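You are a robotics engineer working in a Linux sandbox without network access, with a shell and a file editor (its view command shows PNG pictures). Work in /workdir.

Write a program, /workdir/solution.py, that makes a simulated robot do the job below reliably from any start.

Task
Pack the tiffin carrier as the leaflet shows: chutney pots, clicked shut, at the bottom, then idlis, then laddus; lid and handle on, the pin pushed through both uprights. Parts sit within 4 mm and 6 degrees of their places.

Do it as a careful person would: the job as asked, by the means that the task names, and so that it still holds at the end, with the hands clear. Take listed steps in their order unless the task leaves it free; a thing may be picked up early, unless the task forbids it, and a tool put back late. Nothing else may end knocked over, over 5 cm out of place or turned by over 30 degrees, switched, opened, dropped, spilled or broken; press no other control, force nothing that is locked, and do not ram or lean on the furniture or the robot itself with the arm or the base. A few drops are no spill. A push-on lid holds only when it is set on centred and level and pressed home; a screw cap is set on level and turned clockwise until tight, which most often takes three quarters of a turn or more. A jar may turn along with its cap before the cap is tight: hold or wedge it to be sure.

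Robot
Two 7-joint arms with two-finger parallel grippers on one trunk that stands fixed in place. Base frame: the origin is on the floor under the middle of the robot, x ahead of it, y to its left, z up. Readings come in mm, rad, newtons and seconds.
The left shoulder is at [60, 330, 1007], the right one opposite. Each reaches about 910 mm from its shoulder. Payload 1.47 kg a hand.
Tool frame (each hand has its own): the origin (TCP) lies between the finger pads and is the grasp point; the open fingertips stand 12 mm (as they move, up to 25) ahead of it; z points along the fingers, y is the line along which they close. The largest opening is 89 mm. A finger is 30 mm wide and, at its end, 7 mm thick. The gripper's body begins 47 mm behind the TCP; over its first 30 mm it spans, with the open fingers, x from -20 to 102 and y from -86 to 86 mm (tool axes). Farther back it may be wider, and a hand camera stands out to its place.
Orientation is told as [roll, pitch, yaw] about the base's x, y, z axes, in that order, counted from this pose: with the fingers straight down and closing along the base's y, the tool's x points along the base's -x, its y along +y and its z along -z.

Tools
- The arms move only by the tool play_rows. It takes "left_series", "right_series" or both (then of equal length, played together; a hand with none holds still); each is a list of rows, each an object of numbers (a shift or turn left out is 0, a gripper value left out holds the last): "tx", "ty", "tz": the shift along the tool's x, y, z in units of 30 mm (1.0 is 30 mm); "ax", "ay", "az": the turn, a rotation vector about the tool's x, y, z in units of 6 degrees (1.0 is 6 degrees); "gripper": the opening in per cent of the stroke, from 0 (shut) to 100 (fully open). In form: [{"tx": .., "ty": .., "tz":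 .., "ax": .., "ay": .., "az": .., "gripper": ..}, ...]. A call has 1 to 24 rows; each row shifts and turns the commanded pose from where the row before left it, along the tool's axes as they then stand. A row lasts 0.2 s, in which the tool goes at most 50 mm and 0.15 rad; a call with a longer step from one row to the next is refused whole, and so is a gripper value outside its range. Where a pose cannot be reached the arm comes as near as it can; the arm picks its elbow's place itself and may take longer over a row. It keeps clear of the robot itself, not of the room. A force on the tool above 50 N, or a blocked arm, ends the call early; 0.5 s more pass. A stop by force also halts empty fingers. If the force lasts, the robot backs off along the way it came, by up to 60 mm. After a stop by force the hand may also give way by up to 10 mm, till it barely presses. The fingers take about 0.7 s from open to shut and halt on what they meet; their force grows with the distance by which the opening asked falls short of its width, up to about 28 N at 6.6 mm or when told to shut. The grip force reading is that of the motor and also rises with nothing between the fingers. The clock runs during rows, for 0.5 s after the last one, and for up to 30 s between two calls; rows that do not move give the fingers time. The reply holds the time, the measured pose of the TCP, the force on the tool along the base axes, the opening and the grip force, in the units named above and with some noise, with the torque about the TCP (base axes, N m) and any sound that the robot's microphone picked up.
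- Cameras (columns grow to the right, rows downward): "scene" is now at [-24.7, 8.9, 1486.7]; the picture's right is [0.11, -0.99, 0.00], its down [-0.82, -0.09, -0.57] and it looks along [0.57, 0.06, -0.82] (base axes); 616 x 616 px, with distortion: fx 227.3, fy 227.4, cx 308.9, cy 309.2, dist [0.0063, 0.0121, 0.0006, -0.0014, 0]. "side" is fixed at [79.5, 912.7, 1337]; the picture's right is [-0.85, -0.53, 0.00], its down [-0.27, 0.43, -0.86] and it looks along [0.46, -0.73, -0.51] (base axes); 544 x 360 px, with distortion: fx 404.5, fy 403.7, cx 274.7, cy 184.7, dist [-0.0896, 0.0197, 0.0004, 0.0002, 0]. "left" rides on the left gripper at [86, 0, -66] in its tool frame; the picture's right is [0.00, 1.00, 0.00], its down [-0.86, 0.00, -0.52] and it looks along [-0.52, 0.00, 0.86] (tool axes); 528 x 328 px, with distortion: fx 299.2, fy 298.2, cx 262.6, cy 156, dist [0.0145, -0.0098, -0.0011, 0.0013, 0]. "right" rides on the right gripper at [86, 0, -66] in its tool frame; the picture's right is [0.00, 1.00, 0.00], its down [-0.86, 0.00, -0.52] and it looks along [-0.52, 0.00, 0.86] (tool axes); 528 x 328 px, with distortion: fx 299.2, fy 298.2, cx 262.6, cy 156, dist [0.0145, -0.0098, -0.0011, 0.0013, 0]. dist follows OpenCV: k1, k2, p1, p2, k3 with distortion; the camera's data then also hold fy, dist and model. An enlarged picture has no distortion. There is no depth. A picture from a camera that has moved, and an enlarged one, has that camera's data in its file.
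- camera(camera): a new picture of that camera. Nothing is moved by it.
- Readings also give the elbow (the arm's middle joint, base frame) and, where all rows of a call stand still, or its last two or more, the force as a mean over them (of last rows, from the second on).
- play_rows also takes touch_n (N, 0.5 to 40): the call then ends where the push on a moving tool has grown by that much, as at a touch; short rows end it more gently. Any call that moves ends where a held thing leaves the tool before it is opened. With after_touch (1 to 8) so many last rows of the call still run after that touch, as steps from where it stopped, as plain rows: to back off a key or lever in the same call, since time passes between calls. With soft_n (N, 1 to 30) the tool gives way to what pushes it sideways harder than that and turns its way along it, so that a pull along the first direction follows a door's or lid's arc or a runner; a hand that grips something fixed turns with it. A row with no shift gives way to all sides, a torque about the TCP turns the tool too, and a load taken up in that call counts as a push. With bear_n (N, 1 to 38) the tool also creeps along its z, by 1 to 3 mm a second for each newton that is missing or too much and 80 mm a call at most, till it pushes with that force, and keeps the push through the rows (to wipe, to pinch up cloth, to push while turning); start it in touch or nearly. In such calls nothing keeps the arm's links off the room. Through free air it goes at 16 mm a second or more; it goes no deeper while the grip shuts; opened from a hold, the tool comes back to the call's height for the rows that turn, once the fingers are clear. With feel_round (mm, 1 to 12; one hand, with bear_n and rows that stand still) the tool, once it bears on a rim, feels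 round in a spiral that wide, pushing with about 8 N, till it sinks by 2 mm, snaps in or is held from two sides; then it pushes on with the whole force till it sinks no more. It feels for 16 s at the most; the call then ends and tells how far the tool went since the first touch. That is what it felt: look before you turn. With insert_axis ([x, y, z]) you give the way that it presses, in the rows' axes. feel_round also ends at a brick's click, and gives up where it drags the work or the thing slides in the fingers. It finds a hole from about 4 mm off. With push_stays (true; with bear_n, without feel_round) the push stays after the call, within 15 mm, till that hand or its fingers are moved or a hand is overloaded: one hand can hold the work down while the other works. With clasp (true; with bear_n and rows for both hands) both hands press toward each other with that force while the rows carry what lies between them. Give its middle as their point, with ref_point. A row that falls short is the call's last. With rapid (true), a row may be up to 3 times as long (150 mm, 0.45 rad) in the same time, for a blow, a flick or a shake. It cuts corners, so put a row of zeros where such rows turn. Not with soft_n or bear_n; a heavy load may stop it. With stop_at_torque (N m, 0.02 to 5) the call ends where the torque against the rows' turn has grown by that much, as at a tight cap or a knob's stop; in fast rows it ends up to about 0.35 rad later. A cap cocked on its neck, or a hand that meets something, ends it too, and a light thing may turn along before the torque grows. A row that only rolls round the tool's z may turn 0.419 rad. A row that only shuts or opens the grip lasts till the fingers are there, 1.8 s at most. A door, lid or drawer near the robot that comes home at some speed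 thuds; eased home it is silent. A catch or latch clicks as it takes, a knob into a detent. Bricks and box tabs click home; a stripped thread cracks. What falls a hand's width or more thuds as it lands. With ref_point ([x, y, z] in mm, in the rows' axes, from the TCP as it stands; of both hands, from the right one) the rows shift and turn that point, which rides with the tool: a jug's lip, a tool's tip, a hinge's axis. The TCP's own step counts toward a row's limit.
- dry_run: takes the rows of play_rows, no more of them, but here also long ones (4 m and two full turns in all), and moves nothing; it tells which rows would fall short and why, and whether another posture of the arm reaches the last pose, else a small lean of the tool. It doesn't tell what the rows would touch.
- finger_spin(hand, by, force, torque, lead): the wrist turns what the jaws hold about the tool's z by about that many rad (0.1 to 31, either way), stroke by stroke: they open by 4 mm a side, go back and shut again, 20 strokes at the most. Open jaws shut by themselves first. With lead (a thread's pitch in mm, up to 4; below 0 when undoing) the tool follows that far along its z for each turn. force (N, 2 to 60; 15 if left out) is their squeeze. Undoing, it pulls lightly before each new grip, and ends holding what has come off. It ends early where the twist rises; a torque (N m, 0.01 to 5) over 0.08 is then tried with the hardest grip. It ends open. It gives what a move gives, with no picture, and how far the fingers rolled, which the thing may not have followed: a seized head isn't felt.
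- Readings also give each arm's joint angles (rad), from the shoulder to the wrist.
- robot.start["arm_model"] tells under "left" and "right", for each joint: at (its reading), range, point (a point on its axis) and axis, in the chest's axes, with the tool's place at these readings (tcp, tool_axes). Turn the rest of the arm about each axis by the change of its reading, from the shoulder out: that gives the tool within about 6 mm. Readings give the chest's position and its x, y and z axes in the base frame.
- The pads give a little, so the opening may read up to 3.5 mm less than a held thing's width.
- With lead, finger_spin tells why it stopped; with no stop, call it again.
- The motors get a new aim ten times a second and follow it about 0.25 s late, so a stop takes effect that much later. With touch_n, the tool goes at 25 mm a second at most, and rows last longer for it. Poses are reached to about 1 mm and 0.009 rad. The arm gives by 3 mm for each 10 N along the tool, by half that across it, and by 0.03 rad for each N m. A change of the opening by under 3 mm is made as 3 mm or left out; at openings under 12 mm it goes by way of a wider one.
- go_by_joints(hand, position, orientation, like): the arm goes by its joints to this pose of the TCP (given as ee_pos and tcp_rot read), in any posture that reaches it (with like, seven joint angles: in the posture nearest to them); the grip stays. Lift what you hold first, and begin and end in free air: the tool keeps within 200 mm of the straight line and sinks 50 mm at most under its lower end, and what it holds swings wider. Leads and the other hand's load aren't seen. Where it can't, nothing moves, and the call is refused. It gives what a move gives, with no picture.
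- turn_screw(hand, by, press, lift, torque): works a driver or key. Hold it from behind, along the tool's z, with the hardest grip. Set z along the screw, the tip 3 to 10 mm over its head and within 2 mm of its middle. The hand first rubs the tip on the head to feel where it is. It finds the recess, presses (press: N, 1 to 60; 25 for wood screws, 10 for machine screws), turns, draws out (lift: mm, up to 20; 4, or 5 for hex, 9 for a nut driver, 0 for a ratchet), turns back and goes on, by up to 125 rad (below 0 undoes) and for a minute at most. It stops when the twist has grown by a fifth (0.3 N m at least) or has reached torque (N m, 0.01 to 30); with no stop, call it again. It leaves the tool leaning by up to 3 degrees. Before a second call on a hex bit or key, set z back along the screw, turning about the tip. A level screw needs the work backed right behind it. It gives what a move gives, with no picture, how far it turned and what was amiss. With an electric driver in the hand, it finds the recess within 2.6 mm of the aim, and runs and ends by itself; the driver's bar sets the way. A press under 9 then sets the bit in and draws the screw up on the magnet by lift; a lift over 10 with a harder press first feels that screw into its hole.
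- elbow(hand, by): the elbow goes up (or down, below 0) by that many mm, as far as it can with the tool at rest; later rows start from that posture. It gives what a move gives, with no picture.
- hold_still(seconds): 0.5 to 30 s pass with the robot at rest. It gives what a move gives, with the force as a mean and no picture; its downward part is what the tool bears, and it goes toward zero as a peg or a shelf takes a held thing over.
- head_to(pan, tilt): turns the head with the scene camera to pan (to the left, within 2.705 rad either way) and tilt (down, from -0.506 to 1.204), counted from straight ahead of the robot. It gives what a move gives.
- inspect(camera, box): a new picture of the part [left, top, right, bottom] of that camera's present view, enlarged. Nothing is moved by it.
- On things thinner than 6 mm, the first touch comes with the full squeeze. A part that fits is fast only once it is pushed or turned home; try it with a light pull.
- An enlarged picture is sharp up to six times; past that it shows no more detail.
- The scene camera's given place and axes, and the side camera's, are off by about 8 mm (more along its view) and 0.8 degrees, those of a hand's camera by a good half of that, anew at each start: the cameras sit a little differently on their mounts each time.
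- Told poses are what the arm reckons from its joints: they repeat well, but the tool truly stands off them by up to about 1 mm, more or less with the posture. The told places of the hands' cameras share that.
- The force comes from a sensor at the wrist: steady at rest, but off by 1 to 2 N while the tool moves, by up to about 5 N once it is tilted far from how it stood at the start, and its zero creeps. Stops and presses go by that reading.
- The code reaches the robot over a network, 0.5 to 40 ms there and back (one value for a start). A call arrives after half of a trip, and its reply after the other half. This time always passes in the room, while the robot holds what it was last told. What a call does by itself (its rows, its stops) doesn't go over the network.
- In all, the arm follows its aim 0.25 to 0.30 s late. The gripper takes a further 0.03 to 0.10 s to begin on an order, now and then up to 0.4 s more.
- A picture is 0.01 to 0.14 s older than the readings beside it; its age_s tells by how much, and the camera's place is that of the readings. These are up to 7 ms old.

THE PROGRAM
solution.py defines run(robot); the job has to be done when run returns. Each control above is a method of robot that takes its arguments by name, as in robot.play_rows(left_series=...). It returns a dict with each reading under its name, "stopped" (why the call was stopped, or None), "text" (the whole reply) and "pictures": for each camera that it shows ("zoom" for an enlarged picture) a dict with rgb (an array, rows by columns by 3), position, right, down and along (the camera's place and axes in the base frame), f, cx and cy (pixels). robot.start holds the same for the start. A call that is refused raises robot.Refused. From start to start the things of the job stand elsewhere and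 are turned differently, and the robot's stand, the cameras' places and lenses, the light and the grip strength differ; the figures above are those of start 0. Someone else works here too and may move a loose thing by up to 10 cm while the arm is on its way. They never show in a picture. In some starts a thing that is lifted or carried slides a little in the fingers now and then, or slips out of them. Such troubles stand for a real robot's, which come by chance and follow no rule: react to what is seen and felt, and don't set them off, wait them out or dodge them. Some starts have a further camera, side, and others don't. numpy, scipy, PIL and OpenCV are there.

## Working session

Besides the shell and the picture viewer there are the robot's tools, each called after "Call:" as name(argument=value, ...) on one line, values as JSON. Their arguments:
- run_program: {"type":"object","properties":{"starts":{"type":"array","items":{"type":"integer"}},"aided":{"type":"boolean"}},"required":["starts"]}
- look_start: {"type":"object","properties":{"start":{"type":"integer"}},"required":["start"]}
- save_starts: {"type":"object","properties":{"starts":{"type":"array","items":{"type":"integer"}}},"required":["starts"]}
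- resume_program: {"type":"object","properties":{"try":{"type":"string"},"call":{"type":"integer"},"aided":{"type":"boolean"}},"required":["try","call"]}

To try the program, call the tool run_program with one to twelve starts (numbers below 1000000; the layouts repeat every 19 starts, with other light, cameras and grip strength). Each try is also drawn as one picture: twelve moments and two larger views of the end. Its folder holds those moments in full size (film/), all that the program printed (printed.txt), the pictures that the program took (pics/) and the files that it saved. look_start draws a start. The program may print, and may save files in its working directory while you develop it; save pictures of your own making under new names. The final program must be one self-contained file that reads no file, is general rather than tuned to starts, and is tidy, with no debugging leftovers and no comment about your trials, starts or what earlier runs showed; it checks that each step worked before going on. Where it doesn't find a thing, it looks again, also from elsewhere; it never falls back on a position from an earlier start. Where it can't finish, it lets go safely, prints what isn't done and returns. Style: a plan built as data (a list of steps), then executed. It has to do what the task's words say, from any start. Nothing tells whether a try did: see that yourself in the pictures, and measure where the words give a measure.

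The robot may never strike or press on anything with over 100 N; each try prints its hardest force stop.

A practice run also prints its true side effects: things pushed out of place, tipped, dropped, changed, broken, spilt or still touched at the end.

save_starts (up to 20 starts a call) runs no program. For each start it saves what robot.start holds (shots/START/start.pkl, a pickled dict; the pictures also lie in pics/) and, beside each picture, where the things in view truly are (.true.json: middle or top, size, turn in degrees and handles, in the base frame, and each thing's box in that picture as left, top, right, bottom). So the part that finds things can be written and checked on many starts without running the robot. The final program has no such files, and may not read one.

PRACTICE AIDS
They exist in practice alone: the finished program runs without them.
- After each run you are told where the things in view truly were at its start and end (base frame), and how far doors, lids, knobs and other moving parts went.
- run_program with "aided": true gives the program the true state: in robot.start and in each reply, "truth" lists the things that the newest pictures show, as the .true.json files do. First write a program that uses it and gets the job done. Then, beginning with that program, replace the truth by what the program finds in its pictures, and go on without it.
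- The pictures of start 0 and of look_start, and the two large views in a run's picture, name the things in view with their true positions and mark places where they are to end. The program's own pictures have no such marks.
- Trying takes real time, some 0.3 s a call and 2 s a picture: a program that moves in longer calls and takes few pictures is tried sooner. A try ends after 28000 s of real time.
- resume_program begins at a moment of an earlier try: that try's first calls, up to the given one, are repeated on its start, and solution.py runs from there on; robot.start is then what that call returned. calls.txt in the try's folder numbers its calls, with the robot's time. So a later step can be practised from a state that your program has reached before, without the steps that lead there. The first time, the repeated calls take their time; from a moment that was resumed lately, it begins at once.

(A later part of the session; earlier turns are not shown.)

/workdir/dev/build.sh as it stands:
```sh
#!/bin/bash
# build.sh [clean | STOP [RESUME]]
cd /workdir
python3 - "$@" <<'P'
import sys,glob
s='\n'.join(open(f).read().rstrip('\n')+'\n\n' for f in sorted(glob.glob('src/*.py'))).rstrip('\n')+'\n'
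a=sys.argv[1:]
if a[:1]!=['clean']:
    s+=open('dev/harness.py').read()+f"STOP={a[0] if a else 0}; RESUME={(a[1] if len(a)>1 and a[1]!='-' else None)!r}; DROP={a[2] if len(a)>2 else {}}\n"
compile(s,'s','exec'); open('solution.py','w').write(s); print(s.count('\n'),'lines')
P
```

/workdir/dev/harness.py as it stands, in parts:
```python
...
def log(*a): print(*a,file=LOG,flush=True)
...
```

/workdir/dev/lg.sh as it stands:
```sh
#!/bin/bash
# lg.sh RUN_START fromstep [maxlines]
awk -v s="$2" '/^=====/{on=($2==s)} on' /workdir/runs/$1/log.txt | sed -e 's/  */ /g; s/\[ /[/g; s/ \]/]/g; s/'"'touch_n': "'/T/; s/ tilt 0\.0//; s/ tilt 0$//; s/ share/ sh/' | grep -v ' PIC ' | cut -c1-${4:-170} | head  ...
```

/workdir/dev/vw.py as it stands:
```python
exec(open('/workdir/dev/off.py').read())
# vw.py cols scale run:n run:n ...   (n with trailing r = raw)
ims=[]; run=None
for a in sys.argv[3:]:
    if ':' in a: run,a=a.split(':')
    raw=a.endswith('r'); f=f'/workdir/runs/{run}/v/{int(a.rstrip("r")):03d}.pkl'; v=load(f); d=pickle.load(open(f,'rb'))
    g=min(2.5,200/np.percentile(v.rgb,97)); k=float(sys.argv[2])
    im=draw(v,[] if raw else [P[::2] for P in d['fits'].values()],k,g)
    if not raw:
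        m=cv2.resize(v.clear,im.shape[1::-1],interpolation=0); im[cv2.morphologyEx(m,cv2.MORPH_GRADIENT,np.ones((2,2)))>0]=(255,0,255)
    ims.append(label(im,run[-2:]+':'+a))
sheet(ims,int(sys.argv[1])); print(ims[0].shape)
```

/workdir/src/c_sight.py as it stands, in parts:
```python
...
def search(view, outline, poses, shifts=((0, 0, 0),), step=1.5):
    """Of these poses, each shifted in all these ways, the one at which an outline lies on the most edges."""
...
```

```bash
cd /workdir; grep -n "TROUBLE\|CHECK\|check" runs/052_start90/log.txt | cut -c1-170 | sed -n 1,40p; dev/lg.sh 052_start90 11 70 190
```

```text
149:  CHECK put tin 1 in the frame seen [-1.3 -0.6  0. ] TRUE [-1. -0.  0.] yaw 0.0 tilt 0 
201:  CHECK pack pot 1 seen [ 0.4 -0.5  0. ] TRUE [0.4 0.5 0. ] yaw 68.0 tilt 0 
253:  check pack pot 1 seen [ 0.3 -0.6  0. ] TRUE [0.4 0.5 0. ] yaw 68.0 tilt 0 
256:  CHECK pack pot 2 seen [-0.3  0.3  0. ] TRUE [-0.1 -0.4  0. ] yaw 50.0 tilt 0 
308:  check pack pot 1 seen [0.2 0.7 0. ] TRUE [0.4 0.5 0. ] yaw 68.0 tilt 0 
311:  check pack pot 2 seen [-0.1 -0.2  0. ] TRUE [-0.1 -0.4  0. ] yaw 50.0 tilt 0 
314:  CHECK pack pot 3 seen [-1.  -0.2  0. ] TRUE [-0.4  0.   0. ] yaw 60.0 tilt 0 
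379:  check pack pot 2 seen [ 0. -0.  0.] TRUE [-0.1 -0.4  0. ] yaw 50.0 tilt 0 
382:  check pack pot 3 seen [-0.   0.1  0. ] TRUE [-0.4  0.   0. ] yaw 60.0 tilt 0 
385:  CHECK click on cap 1 seen [0.9 0.3 0. ] TRUE [  1.4   0.5 -25. ] yaw 67.0 tilt 0 
447:  check pack pot 3 seen [-0.   0.1  0. ] TRUE [-0.4  0.   0. ] yaw 60.0 tilt 0 
450:  check click on cap 1 seen [0.9 0.4 0. ] TRUE [  0.4   0.5 -25. ] yaw 68.0 tilt 0 
453:  CHECK click on cap 2 seen [-0.8  0.5  0. ] TRUE [  0.4   0.5 -25. ] yaw 50.0 tilt 0 
515:  check click on cap 1 seen [1.  0.2 0. ] TRUE [  1.4   0.5 -25. ] yaw 68.0 tilt 0 
518:  check click on cap 2 seen [-0.3  0.8  0. ] TRUE [ -0.5   1.  -25. ] yaw 50.0 tilt 0 
521:  CHECK click on cap 3 seen [-0.6  0.3  0. ] TRUE [ -0.4   0.  -25. ] yaw 60.0 tilt 0 
572:  CHECK put tin 2 in the frame seen [ 0.2 -0.   0. ] TRUE [0. 1. 0.] yaw 1.0 tilt 0 
632:!!! TROUBLE the idli is not seen to sit in its place
652:  CHECK pack idli 1 seen [0.7 0.1 0. ] TRUE [1.7 0.  0. ] yaw 90.0 tilt 0 
707:  check pack idli 1 seen [ 0.6  0.9 -0. ] TRUE [1.7 0.  0. ] yaw 90.0 tilt 0 
710:  CHECK pack idli 2 seen [ 0.3 -0.6 -0. ] TRUE [ 0.2 -0.9  0. ] yaw -78.0 tilt 0 
764:  check pack idli 1 seen [ 0.6  0.4 -0. ] TRUE [1.7 0.  0. ] yaw 90.0 tilt 0 
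767:  check pack idli 2 seen [ 0.2 -0.7 -0. ] TRUE [ 0.2 -0.9  0. ] yaw -78.0 tilt 0 
770:  CHECK pack idli 3 seen [-0.1  0.2  0. ] TRUE [0.2 0.9 0. ] yaw 42.0 tilt 0 
822:  CHECK put tin 3 in the frame seen [0.6 0.  0. ] TRUE [1. 0. 0.] yaw -1.0 tilt 0 
880:  CHECK pack laddu 1 seen [-0.1 -0.3  0. ] TRUE [ 0.  -0.6  0. ] yaw 18.0 tilt 0 
935:  check pack laddu 1 seen [-0.4  0.1 -0. ] TRUE [ 0.  -0.6  0. ] yaw 18.0 tilt 0 
938:  CHECK pack laddu 2 seen [-0.5 -0.1 -0. ] TRUE [-1.2 -0.1  0. ] yaw -63.0 tilt 0 
992:  check pack laddu 1 seen [-0.4 -0.2 -0. ] TRUE [ 0.  -0.6  0. ] yaw 18.0 tilt 0 
995:  check pack laddu 2 seen [-1.  0. -0.] TRUE [-1.2 -0.1  0. ] yaw -63.0 tilt 0 
998:  CHECK pack laddu 3 seen [-0.9 -0.2  0. ] TRUE [-0.7  0.   0. ] yaw 42.0 tilt 0 
1045:  CHECK put the lid on seen [ 0.5 -0.5 -0. ] TRUE [ 0. -1.  0.] yaw 42.0 tilt 0 
1091:  CHECK put the handle on seen [-0.   0.5  0. ] TRUE [-1. -0.  0.] yaw 0.0 tilt 0 
1148:  CHECK push the pin through seen [1.1 0.3 0. ] TRUE [75.2 -0.1 -9.5] yaw 89.0 tilt 90 
===== 11 pack idli 1 try 0 call 295 t 451.1 cpu 50
 plan idli [609.7 -50.9 743.8] ('right', array([-102.6, 0. , 0.]), array([-180., 0., 0.]), np.float64(7.7)) 2.4 s
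296 play l 11 t 456.6 [380.5 340.2 1200.7] [120. 0.1 -0.1] F [0.6 -0.1 -0.4] w 88.9 0.0 E-12,313,1295 
297 play r 21 t 461.4 [608.8 -53.5 957.2] [-102.7 -0.1 -0.1] F [0.7 0.9 -0.1] w 56.9 0.0 E231,-248,1237 
298 play r 6 t 463.2 [608.2 -53.5 827.3] [-102.8 -0.1 -0.2] F [0.7 0.8 -0.6] w 56.9 0.0 E254,-234,1212 
299 hold [0.7, 0.2, 0.1] 0.0 [0.6, 0.7, -0.3] 0.1 
 fit <lambda> [609.3 -51.8 743.8] yaw 77.4 d [-0.4 -0.8 0.] sup 0.93 sh 1.00 ERR idli [0.3 -0.8 -0.2] 0
 fit <lambda> [609.2 -51.8 743.8] yaw 77.4 d [0.1 0.3 0.] sup 0.94 sh 1.00 ERR idli [0.2 -0.8 -0.2] 0
301 play r 10 {T4.0} t 467.6 [608.8 -53.8 772.6] [-102.7 -0.1 -0.2] F [0.6 0.6 -0.4] w 56.9 0.1 E270,-227,1191 
 short -0.2
302 play r 4 t 469.1 [608.8 -53.8 772.6] [-102.7 0. -0.1] F [0.3 0.5 -0.4] w 45.7 0.0 E270,-227,1191 
303 hold [0.3, 0.3, -0.1] 0.0 [0.3, 0.7, -0.4] 0.0 
304 hold [0.3, -0.1, -0.2] 0.0 [0.5, 0.8, -0.3] 0.1 
305 play r 1 t 472.1 [608.8 -53.8 772.6] [-102.7 0. -0.1] F [0.6 0.8 -0.3] w 53.6 0.0 E270,-227,1191 
306 play r 4 t 473.7 [608.8 -53.8 772.6] [-102.7 0. -0.2] F [0.5 0.5 -0.2] w 45.4 1.2 E270,-227,1191 
307 hold [0.7, 0.1, -0.1] 0.1 [0.6, 0.8, 0.0] 1.3 
308 hold [0.5, -0.1, 0.0] 0.1 [0.6, 0.7, -0.2] 0.7 
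309 hold [0.6, 0.0, 0.0] 0.2 [0.7, 0.6, -0.1] 0.8 
310 play r 1 t 477.7 [608.8 -53.8 772.6] [-102.7 0. -0.1] F [0.5 0.9 -0.4] w 53.3 0.0 E270,-227,1191 
311 play r 4 t 479.2 [608.8 -53.8 772.6] [-102.7 0. -0.1] F [0.6 0.7 0.] w 44.6 1.4 E270,-227,1191 
312 hold [0.8, 0.2, 0.0] 0.0 [0.6, 0.7, 0.2] 1.5 
313 hold [0.6, 0.1, -0.4] 0.1 [0.5, 0.7, -0.1] 2.7 
314 hold [0.5, 0.1, 0.0] 0.0 [0.9, 0.9, 0.0] 1.8 
315 hold [0.5, -0.2, -0.3] 0.1 [0.7, 0.6, 0.1] 2.0 
316 play r 5 t 484.8 [608.3 -54.1 827.9] [-102.7 0. -0.1] F [0.4 0.7 -0.9] w 44.6 1.7 E253,-237,1212 
317 play r 6 t 486.6 [608.8 -54.3 961.6] [-102.7 0. -0.1] F [0.6 0.7 -0.9] w 44.6 2.4 E230,-249,1237 
318 play r 13 t 489.8 [558.3 94.7 962.1] [-179.8 0. -0.2] F [0.5 1. -0.3] w 44.6 1.4 E227,-175,1198 
319 hold [0.4, 0.0, -0.2] 0.0 [0.4, 1.0, -0.5] 1.1 
 fit rim [532.2 94.6 787.8] yaw -89.2 d [1.1 -0.1 0.] sup 0.76 sh 0.73 ERR tin [0.2 -0.4 -0.2] -0
 fit rim [532.2 94.6 787.8] yaw -89.2 d [0.1 -0.1 0.] sup 0.76 sh 0.73 ERR tin [0.2 -0.4 -0.2] -0
 fit upright [531.4 94.7 739.8] yaw -89.9 d [-0.1 0.1 0.] sup 0.82 sh 1.00 ERR frame [0.4 -0.3 -0.2] 0
321 play r 5 t 492.5 [559.1 94.5 875.9] [-179.9 0. -0.2] F [0.4 1.1 -0.6] w 44.6 1.7 E229,-166,1190 
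322 hold [0.5, -0.2, -0.2] 0.1 [0.2, 1.0, -0.8] 1.8 
 fit rim [532. 94.7 787.8] yaw -89.1 d [-0.2 0.1 0.] sup 0.84 sh 0.73 ERR tin [0. -0.3 -0.2] -0
 fit rim [532. 94.7 787.8] yaw -89.1 d [0.3 0.1 0.] sup 0.84 sh 0.73 ERR tin [0. -0.3 -0.2] -0
 fit upright [531.2 94.9 739.8] yaw -89.9 d [0. 0.1 0.] sup 0.88 sh 0.11 ERR frame [0.2 -0.1 -0.2] 0
324 play r 1 t 494.4 [555.5 94.7 870.6] [-179.8 0. -0.2] F [0.6 0.7 -0.3] w 44.6 2.1 E226,-166,1191 
325 play r 12 {T2.5} t 497.6 [559.2 95.1 821.1] [-179.9 0. -0.2] F [0.4 1.1 0.4] w 44.6 1.6 E236,-158,1175 
 short 0.0
326 play r 2 t 498.6 [559.1 95.1 821.] [179.9 0. -0.2] F [0.3 1. -0.2] w 49.0 0.1 E236,-158,1175 
327 play r 5 t 500.1 [558.8 94.1 876.1] [179.9 0.1 -0.2] F [0.2 0.6 -0.4] w 49.0 0.0 E229,-167,1191 
328 play r 5 t 501.7 [558.4 94.2 957.9] [179.9 0. -0.2] F [0.9 0.8 -0.7] w 49.0 0.2 E226,-174,1199 
329 play r 5 t 503.3 [522.4 94.5 1023.4] [179.9 19.8 0.] F [0.9 2.9 -1.2] w 88.9 0.2 E148,-213,1265 
330 hold [0.5, -0.1, -0.1] 0.1 [0.8, 3.0, -1.1] 0.1 
 fit rim [531.5 94.6 787.8] yaw -89.1 d [-0.5 -0.1 0.] sup 0.92 sh 1.00 ERR tin [-0.5 -0.4 -0.2] -0
 fit rim [531.5 94.6 787.8] yaw -89.1 d [-0. -0. 0.] sup 0.91 sh 1.00 ERR tin [-0.5 -0.4 -0.2] -0
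 fit upright [531.3 94.7 739.8] yaw -89.9 d [-0.2 0.1 0.] sup 0.75 sh 1.00 ERR frame [0.3 -0.3 -0.2] 0
 fit <lambda> [561.3 95.6 791.8] yaw 0.2 d [0.5 0.5 0.] sup 0.33 sh 1.00 ERR idli [-0.7 0.6 -0.2] 0
 fit <lambda> [561.3 95.6 791.8] yaw 0.2 d [0. -0. 0.] sup 0.33 sh 1.00 ERR idli [-0.7 0.6 -0.2] 0
 fit <lambda> [531.8 94. 791.8] yaw 0.2 d [0.3 -0.6 0.] sup 0.01 sh 1.00 ERR tin [-0.2 -1. 3.8] 89
 fit <lambda> [561.3 95.6 791.8] yaw 0.2 d [-0.2 -0. 0.] sup 0.32 sh 1.00 ERR idli [-0.7 0.6 -0.2] 0
!!! TROUBLE the idli is not seen to sit in its place
===== 11 pack idli 1 try 1 call 331 t 504.3 cpu 53
332 play r 1 t 505.8 [522.4 94.8 1048.1] [179.9 20.1 0.1] F [0.6 3.5 -1.2] w 88.9 0.2 E146,-214,1266 
333 go_b r 0 {'hand': 'right', 'position': [522.4, 94.8, 1048.1], 'orientation': [0.002, 0.351, 3.14], 'like': [0.44055466913096225, 0.3635700672735357, 0.48911647501738803, 1.46239534605507
334 play r 16 t 511.5 [379. -340.5 1199.2] [120. -0.3 -0.2] F [0.8 1. -0.6] w 88.9 0.1 E-14,-332,1295 
 fit rim [530.9 94.9 787.8] yaw -89.0 d [-0.6 0.2 0.] sup 0.90 sh 0.33 ERR tin [-1.1 -0.1 -0.2] -0
 fit rim [530.9 94.9 787.8] yaw -89.0 d [-0. 0.2 0.] sup 0.90 sh 0.33 ERR tin [-1.1 -0.1 -0.2] -0
 fit upright [531.5 95. 739.8] yaw -89.6 d [-0.1 0.1 0.] sup 0.53 sh 0.48 ERR frame [0.5 -0. -0.2] 0
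338 play l 11 t 518.5 [527.1 102.7 1023.1] [120.1 20. 0.2] F [-0.5 -0.7 0.] w 88.9 0.0 E89,310,1303 
339 hold [-0.5, -1.1, 0.0] 0.1 [0.5, 1.1, -0.3] 0.0 
 fit rim [531. 94.5 787.8] yaw -88.8 d [0.1 -0.3 0.] sup 0.85 sh 1.00 ERR tin [-1. -0.5 -0.2] 0
 fit rim [531. 94.5 787.8] yaw -88.8 d [0.1 -0.3 0.] sup 0.85 sh 1.00 ERR tin [-1. -0.5 -0.2] 0
 fit upright [530.8 94.8 739.8] yaw -90.0 d [0.2 0.3 0.] sup 0.73 sh 1.00 ERR frame [-0.2 -0.2 -0.2] -0
 fit <lambda> [560.9 94.8 791.8] yaw -0.0 d [0.4 0.2 0.] sup 0.49 sh 1.00 ERR idli [-1.1 -0.2 -0.2] -0
 fit <lambda> [560.9 94.8 791.8] yaw -0.0 d [-0.1 -0.3 0.] sup 0.50 sh 1.00 ERR idli [-1.1 -0.2 -0.2] -0
 CHECK pack idli 1 seen [0.7 0.1 0.] TRUE [1.7 0. 0.] yaw 90.0 tilt 0 
```

```bash
cd /workdir; python3 dev/vw.py 2 1.0 052_start90:330 339 2>&1 | tail -2; cat src/e_world.py | sed -n 95,256p
```

```text
  File "<string>", line 4, in load
FileNotFoundError: [Errno 2] No such file or directory: '/workdir/runs/052_start90/v/330.pkl'

    @property
    def frame(self):
        return self.packed("frame")[0]

    @property
    def tier(self):
        """The uppermost of the frame, the tins in it and the lid."""
        return max(self.packed("frame", "tin", "lid"), key=lambda thing: thing.pose.p[2])

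    @property
    def contents(self):
        """What is to be seen in the uppermost tin."""
        covered = [self.pot_at(cap.pose) for cap in self.packed("cap")]
        return [thing for thing in self.packed(*SMALL) if thing.pose.p[2] > self.tier.pose.p[2] and thing not in covered]

    @property
    def missing(self):
        """How many of each kind are not accounted for."""
        return {kind: sign.count - sum(thing.kind == kind for thing in self.things) for kind, sign in SIGNS.items()}

    @property
    def skyline(self):
        return self.z + (FRAME_HEIGHT + 34.0 if self.packed("handle") else FRAME_HEIGHT)

    def floor_at(self, place):
        return self.z + TRAY_FLOOR * any(tray.gap_to(place) < 0 for tray in self.loose("tray"))

    def from_wall(self, place):
        return place[1] - self.wall.pose.p[1]

    def obstacles(self, place, but=None):
        """The things round a place, the nearest first: the points of each, and the margin to keep from them."""
        found = []
        for thing in [*self.things, self.wall]:
            cloud = np.vstack(thing.solids)
            cloud = cloud[np.linalg.norm((cloud - place)[:, :2], axis=1) < 100.0 + 1.2 * (cloud[:, 2] - place[2])]
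            if len(cloud) and thing is not but:
                found.append((cloud, MARGINS.get(thing.kind, 0.0)))
        return sorted(found, key=lambda entry: np.linalg.norm(entry[0] - place - 40.0 * UP, axis=1).min())

    def room_chart(self, but):
        """A chart of how far each spot of the table lies from its edge and from all things but these."""
        chart = Chart(self.top.min(0) - 10, self.top.max(0) + 10, 2.0)
        free = cv2.fillConvexPoly(np.zeros(chart.shape, np.uint8), np.int32((self.top[:, :2] - chart.low) / 2.0), 1)
        for thing in self.things:
            if thing not in but:
                cv2.fillConvexPoly(free, np.int32(np.round((thing.footprint - chart.low) / 2.0)), 0)
        room = 2.0 * cv2.distanceTransform(free, cv2.DIST_L2, 5)
        return lambda places: sample(room, (np.asarray(places)[..., :2] - chart.low) / 2.0)

    # ---- places in the carrier

    def seat(self, step):
        """Where a step's thing belongs. A tin has some play in the frame, and what lies in it shares a part of that."""
        play = (self.tier.pose.p - self.frame.pose.p) * [1, 1, 0]
        return self.frame.pose.shifted(0.6 * play * (step.kind in SMALL)) * step.spot

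    def inward(self, kind, place):
        return INWARD.get(kind, 0.0) * heading(bearing(self.tier.pose.p - place.p))

    def pot_at(self, place):
        return min(self.packed("pot"), key=lambda pot: apart(pot.pose.p, place.p))

    def room_for_cap(self, pot):
        """The spot near a pot's middle at which a cap best clears its neighbours and the tin's wall."""
        def away(thing):
            return np.linalg.norm((spots - thing.pose.p)[:, :2], axis=1)

        spots = pot.pose.p + square(3.0, 0.15)
        gaps = [away(other) - 2 * CAP_RADIUS for other in self.packed("pot") if other is not pot]
        gaps = np.array([TIN_INNER - CAP_RADIUS - away(self.tier), *gaps])
        return spots[np.argmin(0.3 * away(pot) ** 2 + np.sum(np.minimum(gaps - 1.0, 0) ** 2, 0)), :2]

    # ---- measuring

    def note(self, thing, pose):
        """Notes where a thing is; a shut pot goes with its cap."""
        if thing.kind == "cap" and thing.packed and (pot := self.pot_at(pose)).shut:
            pot.pose = standing([*pose.p[:2], pot.pose.p[2]])
        thing.pose = pose

    def find(self, view, thing, reach=8.0, turn=6.0, needed=0.3):
        """Measures a thing near where it was, or, with no reach, anywhere in its tin. Returns whether it was seen."""
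        pose = thing.pose if reach else Pose([*self.tier.pose.p[:2], thing.pose.p[2]], thing.pose.R)
        if thing.packed and thing.kind in SMALL:
            limit = apart(pose.p, view.camera.p) + 10.0 if reach else np.inf
            view = view.without(solids_of(other for other in self.contents if other is not thing
                                          and other.pose.p[2] > pose.p[2] - 2 and apart(other.pose.p, view.camera.p) < limit), 0.5)
            view.confine(self.tier.pose(circle(TIN_INNER - 1.0, TIN_HEIGHT)))
            view.by_hue = thing.kind != "cap"
        pose, sureness = locate([view], thing.kind, pose, reach or 36.0, turn)
        seen = sureness > max(needed, 0.6 * SIGNS[thing.kind].sure)
        if seen:
            self.note(thing, pose)
        return seen

    def move_carrier(self, thing, pose):
        """Notes that a packed thing is now at that pose, and all others with it."""
        change = standing(pose.p, pose.yaw) * standing(thing.pose.p, thing.pose.yaw).inverse()
        for other in self.packed():
            other.pose = change * other.pose

    def measure_carrier(self, views, reach=6.0, turn=4.0):
        """Measures the carrier's place by its uppermost tier, then its turn. Returns whether it was there."""
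        outline = {"frame": disc_outline, "tin": rim_outline, "lid": lid_outline}[self.tier.kind]
        bared = [view.without(solids_of(self.packed("handle", "pin")), 0.5) for view in views]
        pose, support, share = centre(bared, outline, self.tier.pose, reach)
        if support < (0.3 if reach < 20.0 else 0.4) or share * len(views) < 0.15:
            return False
        self.move_carrier(self.tier, pose)
        by_plate = any(handle.checked for handle in self.packed("handle"))
        measure, views = (self.measure_plate, views) if by_plate else (self.measure_uprights, bared)
        return measure(views, turn, 0.32) or measure(views, 90.0, 0.45)

    def measure_uprights(self, views, turn, needed):
        """Measures the frame by its uprights, as far as they are in view. Returns False if they are seen not to be there."""
        tier, frame = self.tier, self.frame
        above = FRAME_FLOOR if tier is frame else tier.pose.p[2] - self.z + (TIN_HEIGHT if tier.kind == "tin" else 6.0)
        outline, pose = functools.partial(upright_outline, above=above, crest=4.5), frame.pose
        tops = [pose(block([x, -7, 174], [x, 7, FRAME_HEIGHT])) for x in (-UPRIGHT, UPRIGHT)]
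        shows_turn = tier is frame or all(best_view(views, top).shows(top).mean() > 0.4 for top in tops)
        play = np.array([1.0, 0.35]) * (0.01 if tier is frame else 1.0)          # of the frame round its tier
        if shows_turn:
            turns = spun(Pose([*tier.pose.p[:2], self.z], pose.R), turn, 0.8)
            pose = search(best_view(views, np.vstack(tops)), outline, turns, square(2.0, 1.0, (play * pose.R[:, :2]).T), 1.0)
        pose, support, share = fit(views, outline, pose, (*play, 0, 0, 0, 3.0 if shows_turn else 0.01), reach=1.3)
        if share * len(views) < 0.25:
            return turn < 90.0
        if support > needed:
            self.move_carrier(frame, Pose(frame.pose.p, pose.R))
            frame.pose = pose
        return support > needed or not shows_turn

    def measure_plate(self, views, turn, needed):
        """Measures the carrier by its handle's plate, whose slots hold the uprights. Returns whether that was seen."""
        handle, frame = self.packed("handle")[0], self.frame
        views = [view.without(handle.solids[1:] + solids_of(self.packed("pin")), 0.5) for view in views]
        pose = search(best_view(views, handle.solids[0]), plate_outline, spun(handle.pose, turn, 1.0), square(2.0, 1.0), 1.0)
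        pose, support, _ = fit(views, plate_outline, pose, (2, 2, 0, 0, 0, 3), reach=1.2)
        if support > needed:
            self.move_carrier(handle, pose)
            frame.pose = standing([*pose.p[:2], self.z], frame.pose.yaw + wrap(pose.yaw - frame.pose.yaw, 180))
        return support > needed

    def measure_lugs(self, view):
        """Measures how the uppermost tin is turned."""
        tin, view = self.tier, view.without(self.frame.solids[1:], 0.5)
        near, far = (fit([view], lug_outline, pose, (0, 0, 0, 0, 0, 2), 1.5)
                     for pose in (tin.pose, search(view, lug_outline, spun(tin.pose, 45.0, 1.0))))
        tin.pose = (far if far[1] > max(near[1] + 0.1, 0.4) else near)[0]

    def take_in(self, views):
        """Adds the missing things that the views show."""
        for view in views:
            view.hide(solids_of(self.packed() + self.loose("leaflet")), 2.0)
        for thing in scan(views, self.top, self.missing, self.things):
            thing.packed = thing.kind == "frame"
            self.things.append(thing)
        for tray, kind in itertools.product(self.loose("tray"), SMALL):
            for thing in self.loose(kind):
                thing.pose = Pose([*thing.pose.p[:2], self.floor_at(thing.pose.p)], tray.pose.R)
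```

```bash
cd /workdir; ls runs/052_start90/v | sed -n 60,90p | tr '\n' ' '; python3 dev/vw.py 2 1.0 052_start90:331 340 2>&1 | tail -2; python3 - <<'P'
import re,glob,numpy as np
out={}
for f in sorted(glob.glob('/workdir/runs/05[02]*/log.txt')):
    L=open(f).read().split('\n'); 
    for i,l in enumerate(L):
        m=re.match(r'\s+(CHECK|check) (pack idli|pack laddu|pack pot|click on cap)',l)
        if m:
            su=max(float(re.search(r'sup (\S+)',x).group(1)) for x in L[i-2:i] if 'sup' in x) if any('sup' in x for x in L[i-2:i]) else None
            if su is not None: out.setdefault(m.group(2),[]).append((su,f[-19:-8]))
for k,v in out.items():
    v.sort(); print(k,len(v),v[:10],np.median([a for a,b in v]))
P
```

```text
248.pkl 250.pkl 253.pkl 255.pkl 257.pkl 270.pkl 274.pkl 278.pkl 285.pkl 287.pkl 295.pkl 300.pkl 320.pkl 323.pkl 331.pkl 335.pkl 336.pkl 337.pkl 340.pkl 345.pkl 362.pkl 365.pkl 373.pkl 377.pkl 394.pkl 397.pkl 405.pkl 409.pkl 415.pkl 422.pkl 424.pkl (328, 528, 3)
pack pot 232 [(0.5, '050_start75'), (0.52, '052_start94'), (0.57, '050_start63'), (0.6, '052_start93'), (0.6, '052_start99'), (0.61, '050_start72'), (0.61, '050_start85'), (0.61, '050_start85'), (0.61, '052_start87'), (0.61, '052_start93')] 0.76
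click on cap 146 [(0.55, '050_start63'), (0.61, '050_start72'), (0.61, '050_start72'), (0.64, '050_start63'), (0.64, '050_start75'), (0.64, '052_start94'), (0.67, '050_start63'), (0.67, '050_start72'), (0.67, '050_start85'), (0.68, '050_start79')] 0.8
pack idli 131 [(0.41, '050_start75'), (0.41, '052_start90'), (0.45, '050_start75'), (0.45, '052_start91'), (0.47, '052_start90'), (0.48, '052_start91'), (0.48, '052_start99'), (0.5, '052_start90'), (0.51, '050_start72'), (0.51, '050_start78')] 0.71
pack laddu 132 [(0.48, '052_start93'), (0.55, '052_start99'), (0.55, '052_start99'), (0.57, '052_start94'), (0.58, '050_start75'), (0.58, '052_start97'), (0.59, '052_start93'), (0.6, '052_start88'), (0.61, '050_start72'), (0.61, '052_start94')] 0.97
```

View /tmp/a.png

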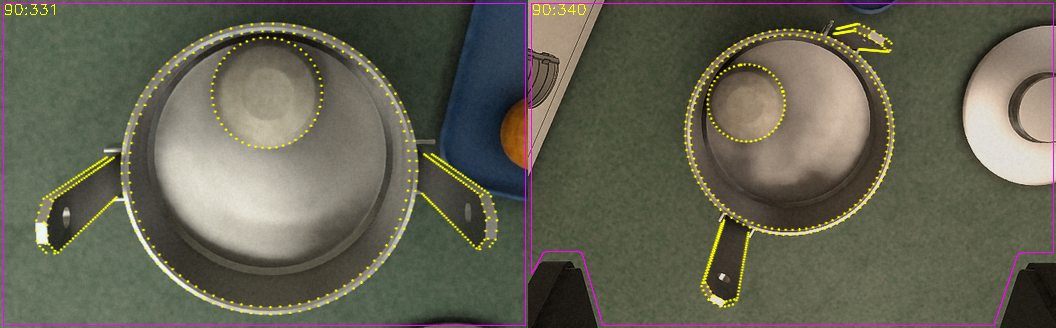

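```bash
cd /workdir; dev/build.sh 0
```

```text
2429 lines
```

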